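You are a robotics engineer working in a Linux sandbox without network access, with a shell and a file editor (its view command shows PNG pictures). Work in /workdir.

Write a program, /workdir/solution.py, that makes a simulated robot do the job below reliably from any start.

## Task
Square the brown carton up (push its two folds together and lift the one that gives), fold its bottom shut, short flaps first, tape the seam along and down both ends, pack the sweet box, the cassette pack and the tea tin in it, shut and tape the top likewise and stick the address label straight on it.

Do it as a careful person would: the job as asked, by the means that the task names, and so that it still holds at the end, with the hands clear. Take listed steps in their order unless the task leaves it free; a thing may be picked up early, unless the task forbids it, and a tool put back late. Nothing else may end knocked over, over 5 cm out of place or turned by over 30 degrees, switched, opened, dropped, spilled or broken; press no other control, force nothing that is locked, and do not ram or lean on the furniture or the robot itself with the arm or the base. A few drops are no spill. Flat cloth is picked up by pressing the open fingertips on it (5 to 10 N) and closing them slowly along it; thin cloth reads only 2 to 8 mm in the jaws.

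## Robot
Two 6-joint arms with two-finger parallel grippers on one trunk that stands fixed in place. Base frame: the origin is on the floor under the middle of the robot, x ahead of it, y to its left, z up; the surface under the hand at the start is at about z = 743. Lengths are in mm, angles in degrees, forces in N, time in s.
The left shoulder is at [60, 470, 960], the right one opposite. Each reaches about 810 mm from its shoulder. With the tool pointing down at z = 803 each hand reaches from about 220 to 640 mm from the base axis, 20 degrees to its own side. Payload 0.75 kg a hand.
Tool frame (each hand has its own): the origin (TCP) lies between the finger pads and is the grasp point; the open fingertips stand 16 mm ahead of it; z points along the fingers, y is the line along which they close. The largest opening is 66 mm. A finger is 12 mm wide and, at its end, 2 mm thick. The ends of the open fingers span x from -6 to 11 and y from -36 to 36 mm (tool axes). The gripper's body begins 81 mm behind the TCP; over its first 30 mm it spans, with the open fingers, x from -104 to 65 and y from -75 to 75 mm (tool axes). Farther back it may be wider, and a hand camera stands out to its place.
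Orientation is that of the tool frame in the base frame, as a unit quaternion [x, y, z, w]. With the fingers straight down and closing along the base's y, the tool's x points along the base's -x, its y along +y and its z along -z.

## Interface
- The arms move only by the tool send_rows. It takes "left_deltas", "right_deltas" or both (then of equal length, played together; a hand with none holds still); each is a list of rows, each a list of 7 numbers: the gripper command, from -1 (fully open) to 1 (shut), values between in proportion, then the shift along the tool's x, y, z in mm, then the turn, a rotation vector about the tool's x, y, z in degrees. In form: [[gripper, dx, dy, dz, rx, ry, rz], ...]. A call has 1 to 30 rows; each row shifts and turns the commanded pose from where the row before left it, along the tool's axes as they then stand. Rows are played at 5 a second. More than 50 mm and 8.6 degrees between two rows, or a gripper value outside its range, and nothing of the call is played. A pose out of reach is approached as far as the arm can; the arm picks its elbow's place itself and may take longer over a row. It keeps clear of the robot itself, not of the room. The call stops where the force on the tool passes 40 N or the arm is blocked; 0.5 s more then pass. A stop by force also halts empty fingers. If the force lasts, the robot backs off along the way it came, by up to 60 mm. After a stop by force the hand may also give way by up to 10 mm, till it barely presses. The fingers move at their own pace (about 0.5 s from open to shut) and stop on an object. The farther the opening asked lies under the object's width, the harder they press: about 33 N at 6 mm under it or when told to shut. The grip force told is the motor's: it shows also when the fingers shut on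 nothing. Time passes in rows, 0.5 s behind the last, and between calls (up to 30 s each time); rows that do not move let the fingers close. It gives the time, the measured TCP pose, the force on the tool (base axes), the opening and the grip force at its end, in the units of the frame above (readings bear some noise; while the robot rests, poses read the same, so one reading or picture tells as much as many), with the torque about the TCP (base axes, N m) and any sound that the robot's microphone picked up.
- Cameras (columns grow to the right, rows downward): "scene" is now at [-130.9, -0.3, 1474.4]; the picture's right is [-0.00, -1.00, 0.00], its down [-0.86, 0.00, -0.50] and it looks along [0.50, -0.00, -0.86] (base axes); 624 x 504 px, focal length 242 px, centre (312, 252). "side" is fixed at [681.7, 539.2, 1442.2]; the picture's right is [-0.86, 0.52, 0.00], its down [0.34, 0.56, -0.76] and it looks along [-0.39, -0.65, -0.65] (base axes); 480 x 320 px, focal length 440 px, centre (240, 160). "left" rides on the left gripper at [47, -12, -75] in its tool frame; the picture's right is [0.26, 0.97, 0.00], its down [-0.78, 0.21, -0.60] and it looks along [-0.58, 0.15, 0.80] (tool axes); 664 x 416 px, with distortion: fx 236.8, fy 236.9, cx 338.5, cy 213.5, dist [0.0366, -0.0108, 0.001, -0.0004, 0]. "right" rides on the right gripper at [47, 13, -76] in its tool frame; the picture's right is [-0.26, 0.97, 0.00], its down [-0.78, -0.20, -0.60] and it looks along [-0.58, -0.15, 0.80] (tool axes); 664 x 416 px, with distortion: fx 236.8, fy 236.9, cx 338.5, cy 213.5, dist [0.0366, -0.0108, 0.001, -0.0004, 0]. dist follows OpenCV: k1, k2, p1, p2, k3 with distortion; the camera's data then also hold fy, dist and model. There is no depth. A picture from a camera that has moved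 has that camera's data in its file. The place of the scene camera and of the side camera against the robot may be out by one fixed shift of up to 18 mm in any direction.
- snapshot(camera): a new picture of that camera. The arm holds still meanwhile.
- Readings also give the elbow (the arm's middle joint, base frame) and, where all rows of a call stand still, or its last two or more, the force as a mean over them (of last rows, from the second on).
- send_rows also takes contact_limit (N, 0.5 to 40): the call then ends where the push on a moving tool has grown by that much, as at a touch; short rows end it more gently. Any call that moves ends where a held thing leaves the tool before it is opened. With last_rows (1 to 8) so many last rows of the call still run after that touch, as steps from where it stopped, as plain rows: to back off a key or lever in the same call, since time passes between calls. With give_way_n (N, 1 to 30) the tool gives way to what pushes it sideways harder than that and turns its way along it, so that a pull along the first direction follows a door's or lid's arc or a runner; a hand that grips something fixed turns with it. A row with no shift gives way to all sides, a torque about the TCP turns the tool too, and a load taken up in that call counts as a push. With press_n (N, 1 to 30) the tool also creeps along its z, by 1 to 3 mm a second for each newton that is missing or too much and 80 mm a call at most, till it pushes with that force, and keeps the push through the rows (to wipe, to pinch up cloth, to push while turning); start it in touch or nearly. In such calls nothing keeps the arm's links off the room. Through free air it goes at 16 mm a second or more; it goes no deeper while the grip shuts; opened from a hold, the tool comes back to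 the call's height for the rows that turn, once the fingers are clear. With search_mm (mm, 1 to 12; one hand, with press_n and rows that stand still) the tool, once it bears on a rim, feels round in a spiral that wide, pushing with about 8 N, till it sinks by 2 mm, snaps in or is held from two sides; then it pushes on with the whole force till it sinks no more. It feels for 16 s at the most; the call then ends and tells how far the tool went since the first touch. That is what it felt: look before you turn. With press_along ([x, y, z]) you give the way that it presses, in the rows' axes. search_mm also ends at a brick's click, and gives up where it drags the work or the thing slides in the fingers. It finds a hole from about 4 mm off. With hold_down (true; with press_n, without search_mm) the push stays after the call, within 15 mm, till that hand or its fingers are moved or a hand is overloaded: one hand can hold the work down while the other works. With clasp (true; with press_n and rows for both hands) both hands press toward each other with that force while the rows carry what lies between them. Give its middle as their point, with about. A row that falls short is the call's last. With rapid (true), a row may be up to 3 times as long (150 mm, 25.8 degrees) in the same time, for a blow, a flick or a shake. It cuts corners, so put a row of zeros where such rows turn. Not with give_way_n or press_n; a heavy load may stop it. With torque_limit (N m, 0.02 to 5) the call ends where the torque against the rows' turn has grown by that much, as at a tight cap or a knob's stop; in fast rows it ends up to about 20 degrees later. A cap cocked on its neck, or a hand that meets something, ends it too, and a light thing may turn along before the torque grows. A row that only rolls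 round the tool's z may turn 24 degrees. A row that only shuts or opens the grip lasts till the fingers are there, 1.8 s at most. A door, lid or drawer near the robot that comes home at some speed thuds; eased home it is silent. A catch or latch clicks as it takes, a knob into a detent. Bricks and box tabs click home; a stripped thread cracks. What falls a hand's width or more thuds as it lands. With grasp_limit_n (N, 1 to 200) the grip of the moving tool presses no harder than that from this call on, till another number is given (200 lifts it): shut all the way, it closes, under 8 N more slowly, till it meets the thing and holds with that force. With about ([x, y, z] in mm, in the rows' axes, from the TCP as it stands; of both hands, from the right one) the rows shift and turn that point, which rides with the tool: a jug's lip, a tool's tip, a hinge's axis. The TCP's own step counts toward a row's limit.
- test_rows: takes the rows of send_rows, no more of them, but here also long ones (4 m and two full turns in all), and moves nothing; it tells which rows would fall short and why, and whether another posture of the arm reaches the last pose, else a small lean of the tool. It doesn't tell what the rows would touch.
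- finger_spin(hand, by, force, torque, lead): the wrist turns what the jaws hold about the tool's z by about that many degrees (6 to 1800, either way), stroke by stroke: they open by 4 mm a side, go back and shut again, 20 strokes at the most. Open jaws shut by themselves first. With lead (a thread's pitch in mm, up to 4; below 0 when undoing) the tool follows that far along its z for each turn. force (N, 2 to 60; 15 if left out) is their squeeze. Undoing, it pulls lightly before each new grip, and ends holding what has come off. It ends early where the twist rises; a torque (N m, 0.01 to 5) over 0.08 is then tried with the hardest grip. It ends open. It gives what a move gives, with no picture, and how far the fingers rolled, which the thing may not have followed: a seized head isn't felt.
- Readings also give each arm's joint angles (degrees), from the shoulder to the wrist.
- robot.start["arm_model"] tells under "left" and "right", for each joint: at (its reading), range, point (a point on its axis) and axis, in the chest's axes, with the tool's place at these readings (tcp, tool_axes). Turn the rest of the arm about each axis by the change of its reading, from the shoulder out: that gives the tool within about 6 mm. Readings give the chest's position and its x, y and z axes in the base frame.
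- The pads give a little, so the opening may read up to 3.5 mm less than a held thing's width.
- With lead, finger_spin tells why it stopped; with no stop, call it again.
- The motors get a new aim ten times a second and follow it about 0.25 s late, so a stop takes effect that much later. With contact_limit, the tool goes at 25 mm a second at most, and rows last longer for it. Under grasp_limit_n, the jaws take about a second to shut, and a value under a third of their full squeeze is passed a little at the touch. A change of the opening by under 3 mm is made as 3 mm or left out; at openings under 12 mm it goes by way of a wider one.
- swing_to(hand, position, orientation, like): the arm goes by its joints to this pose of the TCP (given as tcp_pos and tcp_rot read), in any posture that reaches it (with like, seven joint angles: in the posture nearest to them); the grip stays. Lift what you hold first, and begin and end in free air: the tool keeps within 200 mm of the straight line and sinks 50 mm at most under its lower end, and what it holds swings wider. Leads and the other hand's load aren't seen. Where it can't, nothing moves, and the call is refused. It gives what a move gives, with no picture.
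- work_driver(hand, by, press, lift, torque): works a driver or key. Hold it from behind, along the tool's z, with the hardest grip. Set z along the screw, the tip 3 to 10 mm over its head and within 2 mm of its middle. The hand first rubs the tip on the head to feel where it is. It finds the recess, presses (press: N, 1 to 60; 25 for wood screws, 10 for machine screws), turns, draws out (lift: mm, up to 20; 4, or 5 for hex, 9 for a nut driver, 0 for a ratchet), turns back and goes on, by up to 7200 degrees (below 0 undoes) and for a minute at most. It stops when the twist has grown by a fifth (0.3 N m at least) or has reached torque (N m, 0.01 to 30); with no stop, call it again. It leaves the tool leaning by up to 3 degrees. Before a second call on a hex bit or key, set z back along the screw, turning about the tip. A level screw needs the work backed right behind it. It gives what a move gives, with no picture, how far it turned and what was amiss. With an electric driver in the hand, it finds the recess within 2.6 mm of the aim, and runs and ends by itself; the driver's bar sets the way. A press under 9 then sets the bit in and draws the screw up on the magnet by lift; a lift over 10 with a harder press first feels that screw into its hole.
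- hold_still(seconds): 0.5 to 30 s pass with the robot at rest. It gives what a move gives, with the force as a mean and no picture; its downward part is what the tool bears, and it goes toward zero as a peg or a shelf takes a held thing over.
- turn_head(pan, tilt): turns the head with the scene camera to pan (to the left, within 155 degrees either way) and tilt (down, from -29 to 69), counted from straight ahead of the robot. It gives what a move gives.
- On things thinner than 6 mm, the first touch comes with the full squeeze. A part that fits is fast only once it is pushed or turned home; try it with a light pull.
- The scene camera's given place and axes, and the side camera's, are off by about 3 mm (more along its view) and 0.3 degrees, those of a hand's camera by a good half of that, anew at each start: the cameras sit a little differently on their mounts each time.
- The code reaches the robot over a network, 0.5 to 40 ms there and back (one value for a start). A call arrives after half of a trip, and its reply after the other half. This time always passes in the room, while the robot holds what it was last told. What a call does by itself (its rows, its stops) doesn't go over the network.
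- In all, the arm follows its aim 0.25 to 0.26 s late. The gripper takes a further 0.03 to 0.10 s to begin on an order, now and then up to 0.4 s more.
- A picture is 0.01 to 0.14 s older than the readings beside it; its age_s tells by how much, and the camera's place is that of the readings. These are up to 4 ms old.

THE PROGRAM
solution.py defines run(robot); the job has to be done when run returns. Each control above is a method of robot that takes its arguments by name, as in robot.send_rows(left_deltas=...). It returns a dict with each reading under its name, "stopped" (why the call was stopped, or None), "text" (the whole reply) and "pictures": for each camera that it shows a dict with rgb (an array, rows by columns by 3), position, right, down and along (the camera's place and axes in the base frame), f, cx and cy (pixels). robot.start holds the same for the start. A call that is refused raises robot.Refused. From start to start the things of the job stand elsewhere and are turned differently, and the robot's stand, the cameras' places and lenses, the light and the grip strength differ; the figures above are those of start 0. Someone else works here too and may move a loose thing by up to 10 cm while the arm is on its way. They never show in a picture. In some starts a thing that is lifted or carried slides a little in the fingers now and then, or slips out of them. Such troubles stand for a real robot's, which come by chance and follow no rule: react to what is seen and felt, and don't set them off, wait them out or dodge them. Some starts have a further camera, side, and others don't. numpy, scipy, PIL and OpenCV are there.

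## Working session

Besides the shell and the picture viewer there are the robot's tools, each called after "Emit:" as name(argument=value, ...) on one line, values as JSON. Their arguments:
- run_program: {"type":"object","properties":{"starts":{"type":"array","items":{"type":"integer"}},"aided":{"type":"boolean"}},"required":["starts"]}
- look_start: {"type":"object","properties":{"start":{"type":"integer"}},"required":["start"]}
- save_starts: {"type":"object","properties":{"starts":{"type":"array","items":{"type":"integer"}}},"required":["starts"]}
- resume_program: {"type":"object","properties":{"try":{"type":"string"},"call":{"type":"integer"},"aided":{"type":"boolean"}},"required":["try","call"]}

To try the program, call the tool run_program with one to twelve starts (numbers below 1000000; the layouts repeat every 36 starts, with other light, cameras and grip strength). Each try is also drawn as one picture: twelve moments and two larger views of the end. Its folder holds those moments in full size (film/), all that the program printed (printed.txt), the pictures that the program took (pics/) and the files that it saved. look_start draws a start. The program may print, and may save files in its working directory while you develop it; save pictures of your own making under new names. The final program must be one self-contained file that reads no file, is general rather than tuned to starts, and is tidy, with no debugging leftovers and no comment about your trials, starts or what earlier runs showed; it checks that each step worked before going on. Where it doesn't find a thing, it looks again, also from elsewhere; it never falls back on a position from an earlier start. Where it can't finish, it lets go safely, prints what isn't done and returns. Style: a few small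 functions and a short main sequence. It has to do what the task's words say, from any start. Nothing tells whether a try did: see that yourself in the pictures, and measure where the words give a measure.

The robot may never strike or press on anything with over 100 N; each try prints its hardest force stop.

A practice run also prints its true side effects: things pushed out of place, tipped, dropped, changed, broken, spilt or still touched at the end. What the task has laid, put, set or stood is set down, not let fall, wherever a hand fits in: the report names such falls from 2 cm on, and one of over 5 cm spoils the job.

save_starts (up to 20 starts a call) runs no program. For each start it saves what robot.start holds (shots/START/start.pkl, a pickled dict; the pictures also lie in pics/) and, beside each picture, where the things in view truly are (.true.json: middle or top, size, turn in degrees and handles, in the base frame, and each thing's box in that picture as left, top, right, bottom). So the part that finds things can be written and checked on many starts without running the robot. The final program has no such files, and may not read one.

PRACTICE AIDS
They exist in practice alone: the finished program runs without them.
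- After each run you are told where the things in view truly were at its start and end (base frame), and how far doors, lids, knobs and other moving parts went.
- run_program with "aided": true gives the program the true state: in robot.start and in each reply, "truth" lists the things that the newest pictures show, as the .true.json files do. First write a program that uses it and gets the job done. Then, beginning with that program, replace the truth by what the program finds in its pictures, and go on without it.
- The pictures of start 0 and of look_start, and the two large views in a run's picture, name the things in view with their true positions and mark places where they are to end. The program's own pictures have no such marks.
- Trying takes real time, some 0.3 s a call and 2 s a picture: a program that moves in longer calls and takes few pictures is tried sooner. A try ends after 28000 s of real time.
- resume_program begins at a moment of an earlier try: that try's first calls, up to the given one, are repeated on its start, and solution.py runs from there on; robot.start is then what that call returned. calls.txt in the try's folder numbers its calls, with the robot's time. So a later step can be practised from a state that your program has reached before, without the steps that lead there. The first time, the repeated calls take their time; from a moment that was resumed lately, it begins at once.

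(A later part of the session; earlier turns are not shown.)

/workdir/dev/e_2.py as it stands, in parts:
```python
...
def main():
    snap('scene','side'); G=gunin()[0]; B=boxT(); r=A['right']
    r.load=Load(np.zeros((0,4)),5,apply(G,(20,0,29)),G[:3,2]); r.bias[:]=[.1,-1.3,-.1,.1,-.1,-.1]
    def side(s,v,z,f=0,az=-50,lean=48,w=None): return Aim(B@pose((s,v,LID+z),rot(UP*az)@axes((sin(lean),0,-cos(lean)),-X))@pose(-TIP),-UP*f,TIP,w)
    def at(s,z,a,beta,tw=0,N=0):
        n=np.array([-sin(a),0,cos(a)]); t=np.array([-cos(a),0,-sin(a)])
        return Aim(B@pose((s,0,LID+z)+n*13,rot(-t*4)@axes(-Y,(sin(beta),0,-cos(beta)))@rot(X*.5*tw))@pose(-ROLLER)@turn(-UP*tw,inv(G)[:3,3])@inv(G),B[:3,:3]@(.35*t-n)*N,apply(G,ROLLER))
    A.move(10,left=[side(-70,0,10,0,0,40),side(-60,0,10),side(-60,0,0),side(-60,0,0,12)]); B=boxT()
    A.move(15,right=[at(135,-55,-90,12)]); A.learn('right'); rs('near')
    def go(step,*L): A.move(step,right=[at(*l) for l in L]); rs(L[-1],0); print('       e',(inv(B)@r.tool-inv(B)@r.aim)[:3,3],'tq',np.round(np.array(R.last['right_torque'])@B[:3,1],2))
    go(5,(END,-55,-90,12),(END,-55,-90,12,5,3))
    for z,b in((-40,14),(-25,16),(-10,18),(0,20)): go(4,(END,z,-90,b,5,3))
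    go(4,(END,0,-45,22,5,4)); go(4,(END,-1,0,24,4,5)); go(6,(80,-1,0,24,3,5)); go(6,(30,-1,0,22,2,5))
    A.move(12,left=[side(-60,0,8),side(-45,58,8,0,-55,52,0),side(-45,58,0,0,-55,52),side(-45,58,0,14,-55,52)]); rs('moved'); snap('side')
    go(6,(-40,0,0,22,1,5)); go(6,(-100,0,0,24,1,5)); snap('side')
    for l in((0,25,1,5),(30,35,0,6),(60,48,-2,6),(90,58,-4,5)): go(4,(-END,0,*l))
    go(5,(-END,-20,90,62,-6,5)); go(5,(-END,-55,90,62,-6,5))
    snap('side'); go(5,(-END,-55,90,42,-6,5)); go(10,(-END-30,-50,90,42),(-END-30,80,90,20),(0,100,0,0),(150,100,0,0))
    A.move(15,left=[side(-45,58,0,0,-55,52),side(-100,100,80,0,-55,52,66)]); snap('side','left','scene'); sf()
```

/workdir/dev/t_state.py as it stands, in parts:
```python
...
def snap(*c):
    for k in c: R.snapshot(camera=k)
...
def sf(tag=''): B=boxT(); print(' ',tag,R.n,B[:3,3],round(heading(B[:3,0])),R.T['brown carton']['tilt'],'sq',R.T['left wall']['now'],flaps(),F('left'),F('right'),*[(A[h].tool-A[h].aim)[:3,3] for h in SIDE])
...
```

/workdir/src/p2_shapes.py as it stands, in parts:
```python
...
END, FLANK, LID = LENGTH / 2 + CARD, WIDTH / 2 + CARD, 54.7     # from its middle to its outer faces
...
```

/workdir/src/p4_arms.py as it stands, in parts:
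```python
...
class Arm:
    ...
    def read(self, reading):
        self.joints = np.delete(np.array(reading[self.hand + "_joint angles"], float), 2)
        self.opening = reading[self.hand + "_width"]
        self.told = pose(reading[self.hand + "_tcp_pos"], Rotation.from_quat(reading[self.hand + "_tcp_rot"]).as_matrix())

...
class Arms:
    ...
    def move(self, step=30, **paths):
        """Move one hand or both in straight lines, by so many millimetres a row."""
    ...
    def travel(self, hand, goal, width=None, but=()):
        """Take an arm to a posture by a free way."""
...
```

```bash
cd /workdir; SKIP='scene\|/000_' ./last 3 1 2
```

```text
runs/049_start11
near 7 roller [146. -0. -57.] yield -1 beta 11 side -1 tilt 90 grip [-70. -22. 19.] 40 [ 6. 5. -2.] 21.8 [90, 90]
(113.5, -55, -90, 12, 5, 3) 8 roller [125. 2. -56.] yield 3 beta 12 side 0 tilt 90 grip [-70. -21. 19.] 39 [ 3. -2. -8.] 22.5 [90, 90]
 e [-0.2 -0.8 -0.3] tq -0.9
(113.5, -40, -90, 14, 5, 3) 9 roller [127. 2. -40.] yield 4 beta 14 side 0 tilt 91 grip [-70. -21. 19.] 39 [ 4. -1. -8.] 22.5 [90, 90]
 e [ 0.6 -1.4 1.1] tq -0.55
 ! 10 heard: rip
(113.5, -25, -90, 16, 5, 3) 10 roller [125. 2. -23.] yield 3 beta 16 side 0 tilt 91 grip [-70. -21. 19.] 39 [ 3. -2. -8.] 22.5 [90, 90]
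 e [ 0.3 -2.1 3.2] tq -0.59
(113.5, -10, -90, 18, 5, 3) 11 roller [125. 2. -8.] yield 3 beta 17 side 0 tilt 91 grip [-71. -22. 19.] 39 [ 4. -2. -7.] 22.5 [90, 90]
 e [-0.3 -1.5 3.3] tq -0.5
(113.5, 0, -90, 20, 5, 3) 12 roller [119. 5. 5.] yield 3 beta 19 side 1 tilt 92 grip [-71. -21. 19.] 39 [ 2. -1. -6.] 22.5 [90, 90]
 e [-2.5 -1.3 7.1] tq -0.27
(113.5, 0, -45, 22, 5, 4) 13 roller [116. 3. 10.] yield 3 beta 21 side 3 tilt 94 grip [-70. -22. 19.] 39 [8. 3. 1.] 22.5 [90, 90]
 e [-3.3 -1.6 1.7] tq -0.4
 ! 14 heard: rip
(113.5, -1, 0, 24, 4, 5) 14 roller [114. -1. 8.] yield 3 beta 24 side 4 tilt 94 grip [-71. -21. 19.] 39 [7. 4. 1.] 22.5 [90, 90]
 e [ 1.1 -1.7 -1.8] tq -0.4
 ! 15 heard: rip
(80, -1, 0, 24, 3, 5) 15 roller [80. 3. 14.] yield 3 beta 25 side 5 tilt 95 grip [-70. -22. 18.] 39 [4. 4. 2.] 22.5 [90, 90]
 e [-3.8 -2. 1.1] tq -0.17
 ! 16 heard: rip, rip
(30, -1, 0, 22, 2, 5) 16 roller [30. 1. 13.] yield 2 beta 23 side 5 tilt 94 grip [-69. -22. 18.] 39 [ 1. 1. -2.] 22.4 [90, 90]
 e [-3. -1.6 0.1] tq -0.08
moved 18 roller [30. 1. 13.] yield 2 beta 23 side 5 tilt 94 grip [-70. -23. 18.] 39 [ 0. 1. -1.] 22.4 [90, 90]
 ! 20 heard: rip, rip
(-40, 0, 0, 22, 1, 5) 20 roller [-49. -5. 13.] yield -1 beta 20 side 3 tilt 93 grip [-68. -24. 19.] 41 [ 1. -6. -4.] 21.8 [90, 90]
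 e [-3.6 -2.3 -0.3] tq 0.04
 ! 21 heard: rip, rip
(-100, 0, 0, 24, 1, 5) 21 roller [-109. -7. 13.] yield -1 beta 22 side 3 tilt 93 grip [-67. -24. 19.] 41 [ 0. -6. -3.] 21.8 [90, 90]
 e [-2.9 -2.9 -1.7] tq -0.04
(-113.5, 0, 0, 25, 1, 5) 23 roller [-131. -10. 6.] yield -1 beta 21 side 2 tilt 92 grip [-67. -24. 19.] 41 [-0. -6. -7.] 21.8 [90, 90]
 e [-5.5 -2.1 -6.8] tq 0.29
(-113.5, 0, 30, 35, 0, 6) 24 roller [-126. -12. 1.] yield -2 beta 33 side 1 tilt 91 grip [-68. -24. 18.] 42 [ 0. -7. -7.] 21.8 [90, 90]
 e [-0.1 -1.2 -8.8] tq 0.39
(-113.5, 0, 60, 48, -2, 6) 25 roller [-128. -11. -2.] yield -4 beta 46 side 1 tilt 90 grip [-69. -23. 18.] 42 [ 1. -6. -5.] 22.3 [90, 90]
 e [ 2.9 -0.2 -4.7] tq 0.71
(-113.5, 0, 90, 58, -4, 5) 26 roller [-129. -11. -7.] yield -8 beta 54 side 0 tilt 89 grip [-69. -24. 17.] 43 [ 1. -8. -6.] 23.1 [90, 90]
 e [5.2 1.3 0.9] tq 0.76
(-113.5, -20, 90, 62, -6, 5) 27 roller [-128. -10. -27.] yield -8 beta 59 side 1 tilt 88 grip [-69. -23. 17.] 42 [-2. 2. -3.] 23.7 [90, 90]
 e [ 3.6 1.1 -0.3] tq 0.88
(-113.5, -55, 90, 62, -6, 5) 28 roller [-128. -10. -60.] yield -8 beta 60 side 1 tilt 88 grip [-69. -23. 17.] 42 [-3. 2. -2.] 23.7 [90, 90]
 e [ 2.8 0.8 -0.2] tq 0.64
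 ! 30 heard: snap
(-113.5, -55, 90, 42, -6, 5) 30 roller [-129. -20. -62.] yield -10 beta 40 side -3 tilt 88 grip [-68. -23. 17.] 44 [-3. 9. -4.] 23.8 [90, 90]
 e [ 4.4 1.4 -5.7] tq 0.49
^^^^^^^^^^^^^^^
 File "solution.py", line 375, in move
 commands[hand] += self[hand].line(aim, count)
 ~~~~~~~~~~~~~~~^^^^^^^^^^^^
 File "solution.py", line 313, in line
 raise Failed(f"the {self.hand} arm does not reach")
<run_path>.Failed: the right arm does not reach

cpu 0.23655967000000006
(1440, 640)
```

View /workdir/v/a.png

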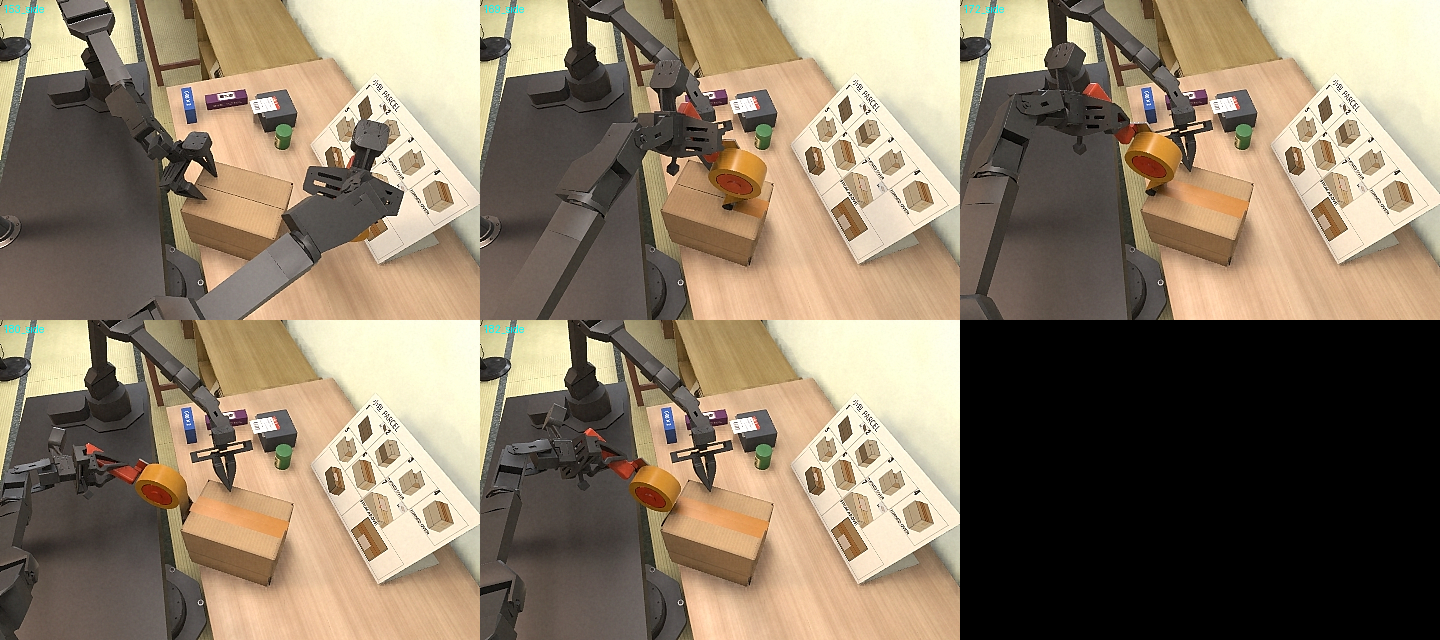

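```bash
cd /workdir; cp dev/e_2.py dev/e_tape1.py; python3 - <<'E'
s=open('dev/e_2.py').read()
a=s.index("    go(5,(END,-55,-90,12),")
s=s[:a]+'''    go(5,(END,-55,-90,12),(END,-55,-90,12,9,4))
    for z,b in((-40,14),(-25,16),(-10,18),(0,20)): go(4,(END,z,-90,b,9,4))
    go(4,(END,0,-45,22,7,4),(END,-1,0,24,5,5)); go(6,(80,-1,0,24,3,6),(30,-1,0,22,2,6))
    A.move(12,left=[side(-60,0,8),side(-45,58,8,0,-55,52,0),side(-45,58,0,0,-55,52),side(-45,58,0,14,-55,52)])
    go(8,(-100,0,0,30,1,6))
    for l in((20,38,0,7),(45,48,-1,8),(70,58,-4,8),(90,64,-8,7)): go(4,(-END,0,*l))
    go(4,(-END,-15,90,64,-10,7)); go(4,(-END,-30,90,64,-14,8)); go(4,(-END,-45,90,70,-10,9)); go(4,(-END,-60,90,76,-8,12))
    snap('side'); go(5,(-END,-55,90,42,-6,5)); go(10,(-END-30,-50,90,42),(-END-30,40,90,30))
    A.travel('right',np.array([0,-10,100,0,60,-60.]),but=['red tape gun'])
    A.move(15,left=[side(-45,58,0,0,-55,52),side(-100,100,80,0,-55,52,66),side(-190,0,60,0,0,65)]); snap('side','left','scene'); sf()
'''
open('dev/e_2.py','w').write(s)
E
./mk2 dev/e_2.py
```

```text
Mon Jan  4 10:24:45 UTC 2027
```

Emit:
resume_program(try="043_start11", call=113, aided=true)

```text
start 11: the program ran to its end; ended at 265 s after 34 calls; force stops 0; side effects: pc gun is still touched; picture: runs/050_start11/film.png
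truly, at the start (base frame, mm): brown carton middle [380.0, 9.0, 745.0], turned -91.0 degrees; sweet box middle [442.0, 231.0, 761.0], turned -141.0 degrees; brown carton inside top [333.0, 9.0, 821.0], turned -91.0 degrees; cassette pack middle [306.0, 297.0, 778.0], turned -71.0 degrees; tea tin middle [585.0, 190.0, 778.0], turned 13.0 degrees; address label middle [552.0, 307.0, 818.0], turned -89.0 degrees; brown carton front bottom flap middle [289.0, 10.0, 745.0], turned to 0.0 degrees (shut 90.0, open 0.0); label feeder middle [590.0, 308.0, 780.0], turned -89.0 degrees; brown carton left bottom flap middle [293.0, 45.0, 751.0], turned to 0.0 degrees (shut 90.0, open 0.0); brown carton back bottom flap middle [287.0, -140.0, 754.0], turned to 0.0 degrees (shut 90.0, open 0.0); brown carton left wall middle [381.0, 44.0, 751.0], turned to 2.0 degrees (shut 90.0, open 0.0); brown carton back wall middle [378.0, -141.0, 754.0], turned to 178.0 degrees (shut 90.0, open 0.0); brown carton left top flap middle [468.0, 43.0, 751.0], turned to 0.0 degrees (shut 90.0, open 0.0); brown carton front top flap middle [472.0, 8.0, 745.0], turned to 0.0 degrees (shut 90.0, open 0.0); brown carton back top flap middle [470.0, -142.0, 754.0], turned to 0.0 degrees (shut 90.0, open 0.0)
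truly, at the end (base frame, mm): brown carton middle [337.0, -141.0, 872.0], turned -32.0 degrees; sweet box middle [440.0, 418.0, 761.0], turned -180.0 degrees; brown carton inside top [378.0, -76.0, 919.0], turned -32.0 degrees; cassette pack middle [304.0, 401.0, 778.0], turned -90.0 degrees; tea tin middle [585.0, 190.0, 778.0], turned 13.0 degrees; address label middle [552.0, 307.0, 818.0], turned -89.0 degrees; red tape gun middle [475.0, -528.0, 1046.0], turned -88.0 degrees; brown carton left bottom flap middle [317.0, -40.0, 921.0], turned to 90.2 degrees (shut 90.0, open 0.0); brown carton left wall middle [285.0, -19.0, 872.0], turned to 87.4 degrees (shut 90.0, open 0.0); brown carton front bottom flap middle [357.0, -109.0, 925.0], turned to 90.3 degrees (shut 90.0, open 0.0); brown carton back bottom flap middle [404.0, -47.0, 925.0], turned to 90.3 degrees (shut 90.0, open 0.0); brown carton left top flap middle [285.0, -19.0, 784.0], turned to -0.0 degrees (shut 90.0, open 0.0); brown carton back wall middle [424.0, -14.0, 872.0], turned to 92.6 degrees (shut 90.0, open 0.0); brown carton right bottom flap middle [444.0, -115.0, 921.0], turned to 90.2 degrees (shut 90.0, open 0.0); brown carton front top flap middle [338.0, -141.0, 781.0], turned to 0.7 degrees (shut 90.0, open 0.0); brown carton right wall middle [476.0, -136.0, 872.0], turned to 87.4 degrees (shut 90.0, open 0.0)
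truly, parts that move: brown carton front bottom flap turns from 90 (shut) to 0 (open) degrees: 0 at the start, 0 to 90.3 on the way, 90.3 at the end; brown carton left bottom flap turns from 90 (shut) to 0 (open) degrees: 0 at the start, 0 to 90.2 on the way, 90.2 at the end; brown carton back bottom flap turns from 90 (shut) to 0 (open) degrees: 0 at the start, 0 to 90.3 on the way, 90.3 at the end; brown carton left wall turns from 90 (shut) to 0 (open) degrees: 2 at the start, 2 to 87.4 on the way, 87.4 at the end; brown carton back wall turns from 90 (shut) to 0 (open) degrees: 178 at the start, 92.6 to 178 on the way, 92.6 at the end; brown carton left top flap turns from 90 (shut) to 0 (open) degrees: 0 at the start, 0 to 0 on the way, -0 at the end; brown carton front top flap turns from 90 (shut) to 0 (open) degrees: 0 at the start, 0 to 0.8 on the way, 0.7 at the end; brown carton back top flap turns from 90 (shut) to 0 (open) degrees: 0 at the start, 0 to 0 on the way, 0 at the end
```

```bash
cd /workdir; SKIP='/000_' ./last 3 1 4
```

```text
runs/050_start11
near 7 roller [146. -0. -57.] yield -1 beta 11 side -1 tilt 90 grip [-69. -21. 19.] 40 [ 6. 4. -1.] 21.8 [90, 90]
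(113.5, -55, -90, 12, 9, 4) 8 roller [126. 5. -54.] yield 7 beta 12 side 1 tilt 90 grip [-70. -21. 19.] 39 [ 2. -4. -8.] 23.9 [90, 90]
 e [-0.9 0.1 2.4] tq -1.12
 ! 9 heard: rip
(113.5, -40, -90, 14, 9, 4) 9 roller [125. 4. -40.] yield 7 beta 13 side 1 tilt 90 grip [-71. -21. 20.] 39 [ 6. -2. -7.] 23.9 [90, 90]
 e [ 1.1 -2.3 2.2] tq -0.82
 ! 10 heard: rip
(113.5, -25, -90, 16, 9, 4) 10 roller [125. 5. -24.] yield 7 beta 15 side 1 tilt 90 grip [-71. -22. 19.] 38 [ 5. -2. -8.] 23.9 [90, 90]
 e [ 0.8 -2. 3.3] tq -0.82
 ! 11 heard: rip
(113.5, -10, -90, 18, 9, 4) 11 roller [124. 4. -9.] yield 7 beta 17 side 1 tilt 90 grip [-71. -22. 19.] 39 [ 4. -3. -8.] 23.9 [90, 90]
 e [ 0.4 -2.2 3.5] tq -0.79
(113.5, 0, -90, 20, 9, 4) 12 roller [122. 7. 5.] yield 7 beta 19 side 1 tilt 91 grip [-71. -22. 19.] 38 [ 4. -2. -6.] 23.9 [90, 90]
 e [-2.2 -1.6 7.2] tq -0.57
(113.5, -1, 0, 24, 5, 5) 13 roller [121. 3. 5.] yield 6 beta 26 side 5 tilt 93 grip [-72. -21. 18.] 38 [6. 3. 0.] 23.5 [90, 90]
 e [ 0.6 -0.8 -6. ] tq -0.2
 ! 14 heard: rip, rip
(30, -1, 0, 22, 2, 6) 14 roller [41. 1. 13.] yield 6 beta 26 side 5 tilt 92 grip [-70. -23. 18.] 39 [ 0. -1. -3.] 23.4 [90, 90]
 e [-4.1 -2.3 -2. ] tq -0.08
 ! 16 heard: rip
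(-100, 0, 0, 30, 1, 6) 16 roller [-97. -11. 12.] yield 4 beta 32 side 2 tilt 90 grip [-69. -24. 18.] 41 [ 1. -5. -3.] 23.0 [90, 90]
 e [-4.6 -2.6 -5.2] tq 0.0
 ! 17 heard: snap
(-113.5, 0, 20, 38, 0, 7) 17 roller [-108. -7. 12.] yield 4 beta 42 side 4 tilt 90 grip [-69. -24. 17.] 39 [ 1. -6. -3.] 22.8 [90, 90]
 e [-0.4 -1.4 -7.8] tq -0.05
 ! 18 heard: rip
(-113.5, 0, 45, 48, -1, 8) 18 roller [-108. -7. 11.] yield 2 beta 52 side 4 tilt 88 grip [-69. -23. 16.] 39 [ 1. -7. -3.] 22.5 [90, 90]
 e [ 5.3 0.5 -7.9] tq 0.03
(-113.5, 0, 70, 58, -4, 8) 19 roller [-105. -7. 11.] yield -1 beta 62 side 3 tilt 88 grip [-71. -23. 16.] 40 [ 2. -8. -4.] 21.8 [90, 90]
 e [11.4 3. -4.9] tq 0.2
(-113.5, 0, 90, 64, -8, 7) 20 roller [-100. -5. 17.] yield -2 beta 70 side 3 tilt 86 grip [-73. -22. 16.] 40 [ 3. -7. -5.] 21.8 [90, 90]
 e [12.7 4. -1.9] tq 0.55
(-113.5, -15, 90, 64, -10, 7) 21 roller [-97. -3. 12.] yield -2 beta 73 side 4 tilt 85 grip [-72. -22. 15.] 39 [-0. 1. -1.] 21.8 [90, 90]
 e [12.8 3.8 -0.8] tq 0.19
(-113.5, -30, 90, 64, -14, 8) 22 roller [-90. -1. 12.] yield -2 beta 77 side 4 tilt 83 grip [-72. -22. 16.] 40 [-1. 1. -1.] 21.8 [90, 90]
 e [13.8 3.4 0.1] tq -0.01
 ! 23 heard: rip
(-113.5, -45, 90, 70, -10, 9) 23 roller [-90. -1. 12.] yield 4 beta 86 side 4 tilt 84 grip [-71. -20. 15.] 40 [ 2. -6. 1.] 22.7 [90, 90]
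 e [16.7 6.1 2.7] tq -0.51
(-113.5, -60, 90, 76, -8, 12) 24 roller [-89. -7. 12.] yield 8 beta 95 side 2 tilt 76 grip [-71. -21. 16.] 42 [ 3. -5. 5.] 24.4 [90, 90]
 e [22.2 8. 2.6] tq -0.99
(-113.5, -55, 90, 42, -6, 5) 26 roller [-58. -16. 12.] yield 11 beta 64 side -1 tilt 69 grip [-71. -23. 17.] 46 [-1. 7. 2.] 25.8 [90, 90]
 e [11.1 2.1 8.1] tq -0.78
 ! 27 heard: snap
(-143.5, 40, 90, 30) 27 roller [-179. -52. 38.] yield -8 beta 24 side -10 tilt 82 grip [-71. -25. 15.] 52 [-0. 2. -8.] 22.5 [90, 90]
 e [-1.7 -2.6 0.6] tq 0.23
 34 [380.5 -77.5 872. ] -31 90 sq 87.4 [90, 90, 90, 90] [ 0. 4. -1.] [ 6. 0. -2.] [ -0.5 2.2 -11.5] [-2.5 -0.8 5.6]
cpu 0.29295142
(1992, 1008)
```

View /workdir/v/a.png

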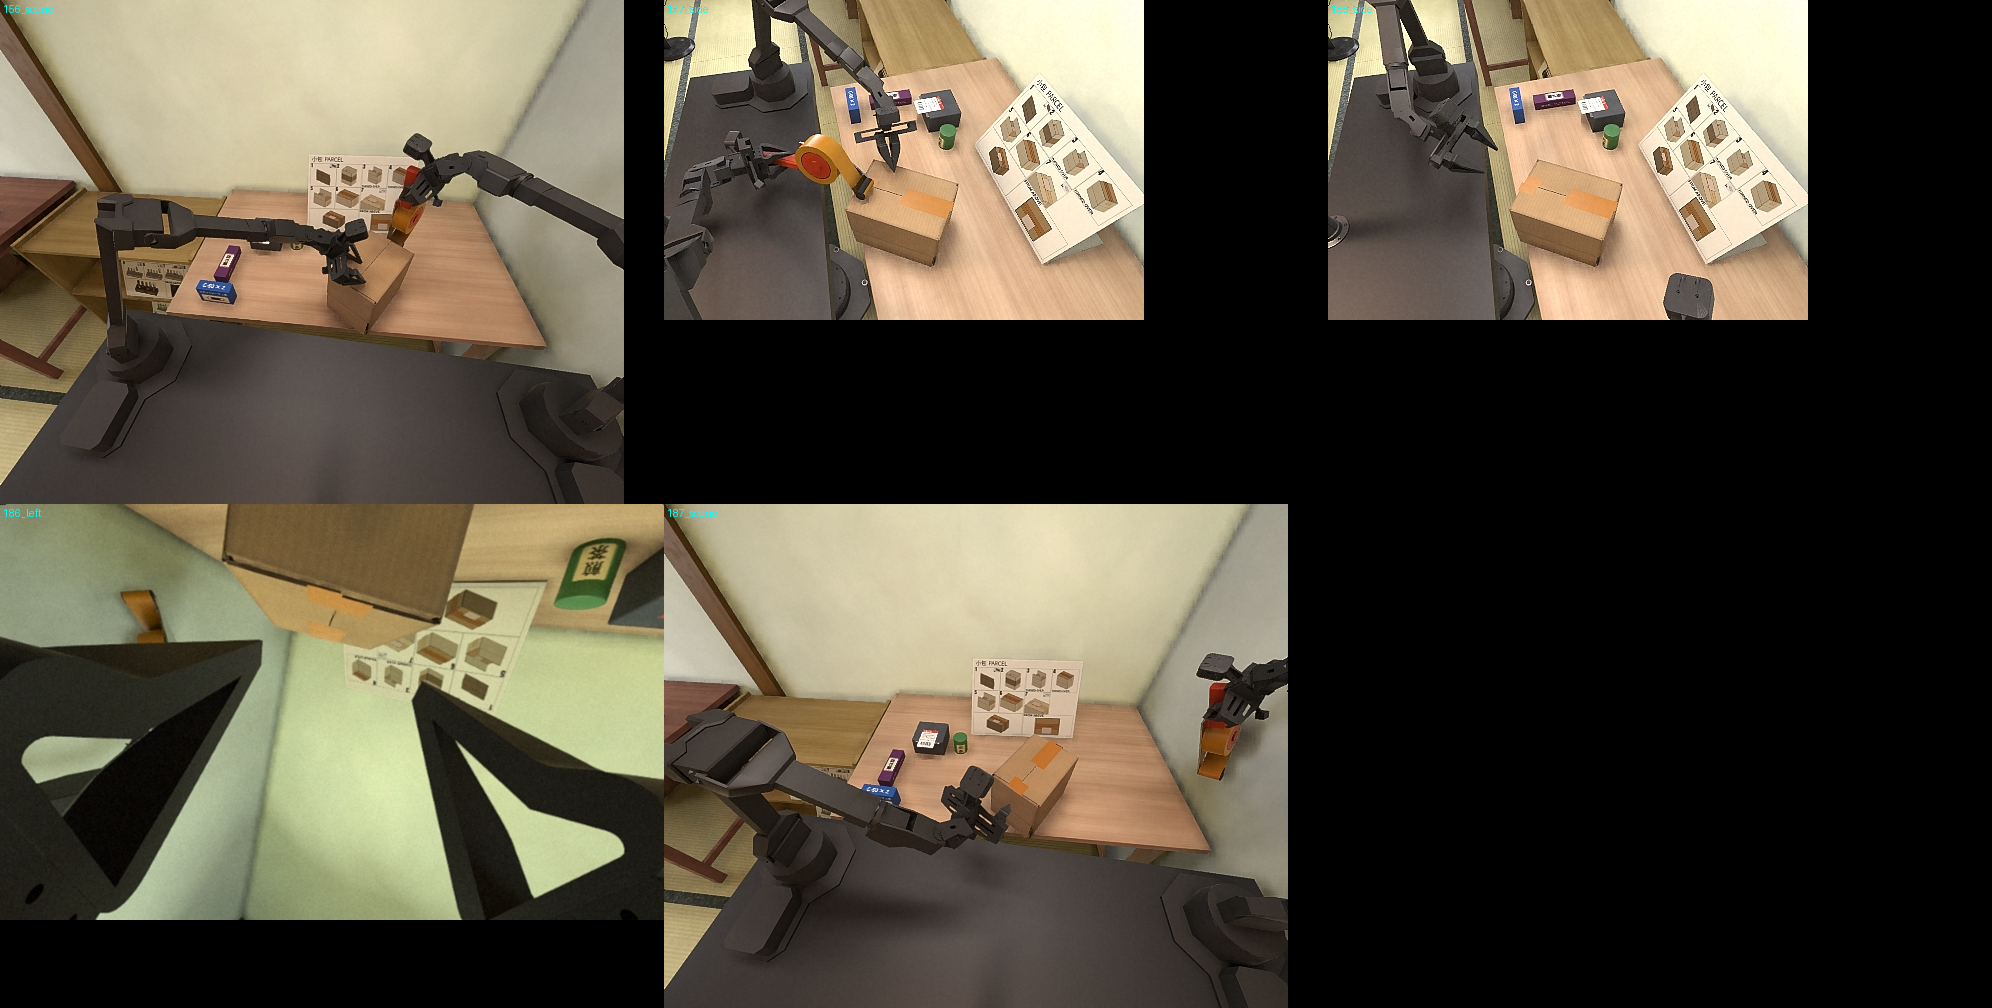

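```bash
cd /workdir; ls -la . src dev runs | head -150
```

```text
.:
total 88
drwxr-xr-x 10 agent agent  4096 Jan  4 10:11 .
drwxr-xr-x 22 root  root   4096 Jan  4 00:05 ..
drwxr-xr-x  2 agent agent  4096 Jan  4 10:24 __pycache__
drwxr-xr-x  2 agent agent  4096 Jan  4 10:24 dev
-rwxr-xr-x  1 agent agent   342 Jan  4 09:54 last
-rwxr-xr-x  1 agent agent   121 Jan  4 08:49 mk
-rwxr-xr-x  1 agent agent   172 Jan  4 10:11 mk2
drwxr-xr-x  2 agent agent  4096 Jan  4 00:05 pics
drwxr-xr-x 53 agent agent  4096 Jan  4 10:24 runs
drwxr-xr-x 38 agent agent  4096 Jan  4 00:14 shots
-rw-r--r--  1 agent agent 26316 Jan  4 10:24 solution.py
drwxr-xr-x  2 agent agent  4096 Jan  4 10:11 src
drwxr-xr-x  3 agent agent  4096 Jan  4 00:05 start0
drwxr-xr-x  2 agent agent  4096 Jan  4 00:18 v

dev:
total 120
drwxr-xr-x  2 agent agent 4096 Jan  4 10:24 .
drwxr-xr-x 10 agent agent 4096 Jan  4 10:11 ..
-rw-r--r--  1 agent agent 3564 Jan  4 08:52 ba.py
-rw-r--r--  1 agent agent 6593 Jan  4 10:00 bot1.py
-rw-r--r--  1 agent agent  467 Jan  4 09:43 box1.py
-rw-r--r--  1 agent agent 2639 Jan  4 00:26 cal1.py
-rw-r--r--  1 agent agent 1856 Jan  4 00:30 cal2.py
-rw-r--r--  1 agent agent 1849 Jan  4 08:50 cal3.py
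-rw-r--r--  1 agent agent  498 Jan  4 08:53 dims.pkl
-rw-r--r--  1 agent agent  107 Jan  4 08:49 dog.py
-rw-r--r--  1 agent agent  895 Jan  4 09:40 e_1.py
-rw-r--r--  1 agent agent 1851 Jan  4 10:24 e_2.py
-rw-r--r--  1 agent agent 1755 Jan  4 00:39 e_cal.py
-rw-r--r--  1 agent agent 1925 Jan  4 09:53 e_short_ok.py
-rw-r--r--  1 agent agent 2022 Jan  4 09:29 e_sq.py
-rw-r--r--  1 agent agent 2022 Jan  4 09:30 e_sq_ok.py
-rw-r--r--  1 agent agent 1794 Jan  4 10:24 e_tape1.py
-rw-r--r--  1 agent agent 1689 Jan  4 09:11 e_thr.py
-rw-r--r--  1 agent agent 1127 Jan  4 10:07 gun1.py
-rw-r--r--  1 agent agent 2127 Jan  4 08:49 kin.py
-rw-r--r--  1 agent agent  402 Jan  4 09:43 lg.py
-rw-r--r--  1 agent agent 2011 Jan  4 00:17 lib0.py
-rw-r--r--  1 agent agent  832 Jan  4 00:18 mont.py
-rw-r--r--  1 agent agent 1378 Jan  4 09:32 rect.py
-rw-r--r--  1 agent agent 1059 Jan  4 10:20 shim.py
-rw-r--r--  1 agent agent  805 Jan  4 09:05 stiff.py
-rw-r--r--  1 agent agent 2329 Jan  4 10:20 t_state.py
-rw-r--r--  1 agent agent  995 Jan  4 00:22 top.py
-rw-r--r--  1 agent agent 2051 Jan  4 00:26 vis.py

runs:
total 212
drwxr-xr-x 53 agent agent 4096 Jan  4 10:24 .
drwxr-xr-x 10 agent agent 4096 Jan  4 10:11 ..
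drwxr-xr-x  4 agent agent 4096 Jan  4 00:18 003_start7
drwxr-xr-x  4 agent agent 4096 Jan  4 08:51 004_start11
drwxr-xr-x  4 agent agent 4096 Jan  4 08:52 004_start18
drwxr-xr-x  4 agent agent 4096 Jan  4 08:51 004_start23
drwxr-xr-x  4 agent agent 4096 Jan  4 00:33 005_start11
drwxr-xr-x  4 agent agent 4096 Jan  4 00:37 006_start11
drwxr-xr-x  4 agent agent 4096 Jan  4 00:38 007_start11
drwxr-xr-x  4 agent agent 4096 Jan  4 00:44 008_start16
drwxr-xr-x  4 agent agent 4096 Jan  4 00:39 008_start3
drwxr-xr-x  4 agent agent 4096 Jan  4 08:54 009_start11
drwxr-xr-x  4 agent agent 4096 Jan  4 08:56 010_start11
drwxr-xr-x  4 agent agent 4096 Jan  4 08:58 011_start11
drwxr-xr-x  4 agent agent 4096 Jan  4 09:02 012_start11
drwxr-xr-x  4 agent agent 4096 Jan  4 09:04 013_start11
drwxr-xr-x  4 agent agent 4096 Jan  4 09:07 014_start11
drwxr-xr-x  4 agent agent 4096 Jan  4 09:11 015_start11
drwxr-xr-x  4 agent agent 4096 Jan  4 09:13 016_start11
drwxr-xr-x  4 agent agent 4096 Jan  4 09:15 017_start11
drwxr-xr-x  4 agent agent 4096 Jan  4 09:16 018_start11
drwxr-xr-x  4 agent agent 4096 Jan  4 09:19 019_start11
drwxr-xr-x  4 agent agent 4096 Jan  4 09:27 020_start11
drwxr-xr-x  4 agent agent 4096 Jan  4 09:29 021_start11
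drwxr-xr-x  4 agent agent 4096 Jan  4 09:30 022_start11
drwxr-xr-x  4 agent agent 4096 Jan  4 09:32 023_start11
drwxr-xr-x  4 agent agent 4096 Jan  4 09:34 024_start11
drwxr-xr-x  4 agent agent 4096 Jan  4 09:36 025_start11
drwxr-xr-x  4 agent agent 4096 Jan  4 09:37 026_start11
drwxr-xr-x  4 agent agent 4096 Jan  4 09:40 027_start11
drwxr-xr-x  4 agent agent 4096 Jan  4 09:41 028_start11
drwxr-xr-x  4 agent agent 4096 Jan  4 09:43 029_start11
drwxr-xr-x  4 agent agent 4096 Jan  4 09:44 030_start11
drwxr-xr-x  4 agent agent 4096 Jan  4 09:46 031_start11
drwxr-xr-x  4 agent agent 4096 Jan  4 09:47 032_start11
drwxr-xr-x  4 agent agent 4096 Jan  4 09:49 033_start11
drwxr-xr-x  4 agent agent 4096 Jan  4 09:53 034_start11
drwxr-xr-x  4 agent agent 4096 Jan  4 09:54 035_start11
drwxr-xr-x  4 agent agent 4096 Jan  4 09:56 036_start11
drwxr-xr-x  4 agent agent 4096 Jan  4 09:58 037_start11
drwxr-xr-x  4 agent agent 4096 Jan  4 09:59 038_start11
drwxr-xr-x  4 agent agent 4096 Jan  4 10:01 039_start11
drwxr-xr-x  4 agent agent 4096 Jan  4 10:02 040_start11
drwxr-xr-x  4 agent agent 4096 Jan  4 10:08 041_start11
drwxr-xr-x  4 agent agent 4096 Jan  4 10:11 042_start11
drwxr-xr-x  4 agent agent 4096 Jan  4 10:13 043_start11
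drwxr-xr-x  4 agent agent 4096 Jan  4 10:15 044_start11
drwxr-xr-x  4 agent agent 4096 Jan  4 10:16 045_start11
drwxr-xr-x  4 agent agent 4096 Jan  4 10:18 046_start11
drwxr-xr-x  4 agent agent 4096 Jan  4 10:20 047_start11
drwxr-xr-x  4 agent agent 4096 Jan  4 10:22 048_start11
drwxr-xr-x  4 agent agent 4096 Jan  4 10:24 049_start11
drwxr-xr-x  4 agent agent 4096 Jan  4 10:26 050_start11

src:
total 48
drwxr-xr-x  2 agent agent  4096 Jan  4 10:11 .
drwxr-xr-x 10 agent agent  4096 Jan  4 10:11 ..
-rw-r--r--  1 agent agent  5269 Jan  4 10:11 p1_math.py
-rw-r--r--  1 agent agent  4337 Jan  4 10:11 p2_shapes.py
-rw-r--r--  1 agent agent  8836 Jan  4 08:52 p3_vision.py
-rw-r--r--  1 agent agent 11364 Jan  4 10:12 p4_arms.py
```

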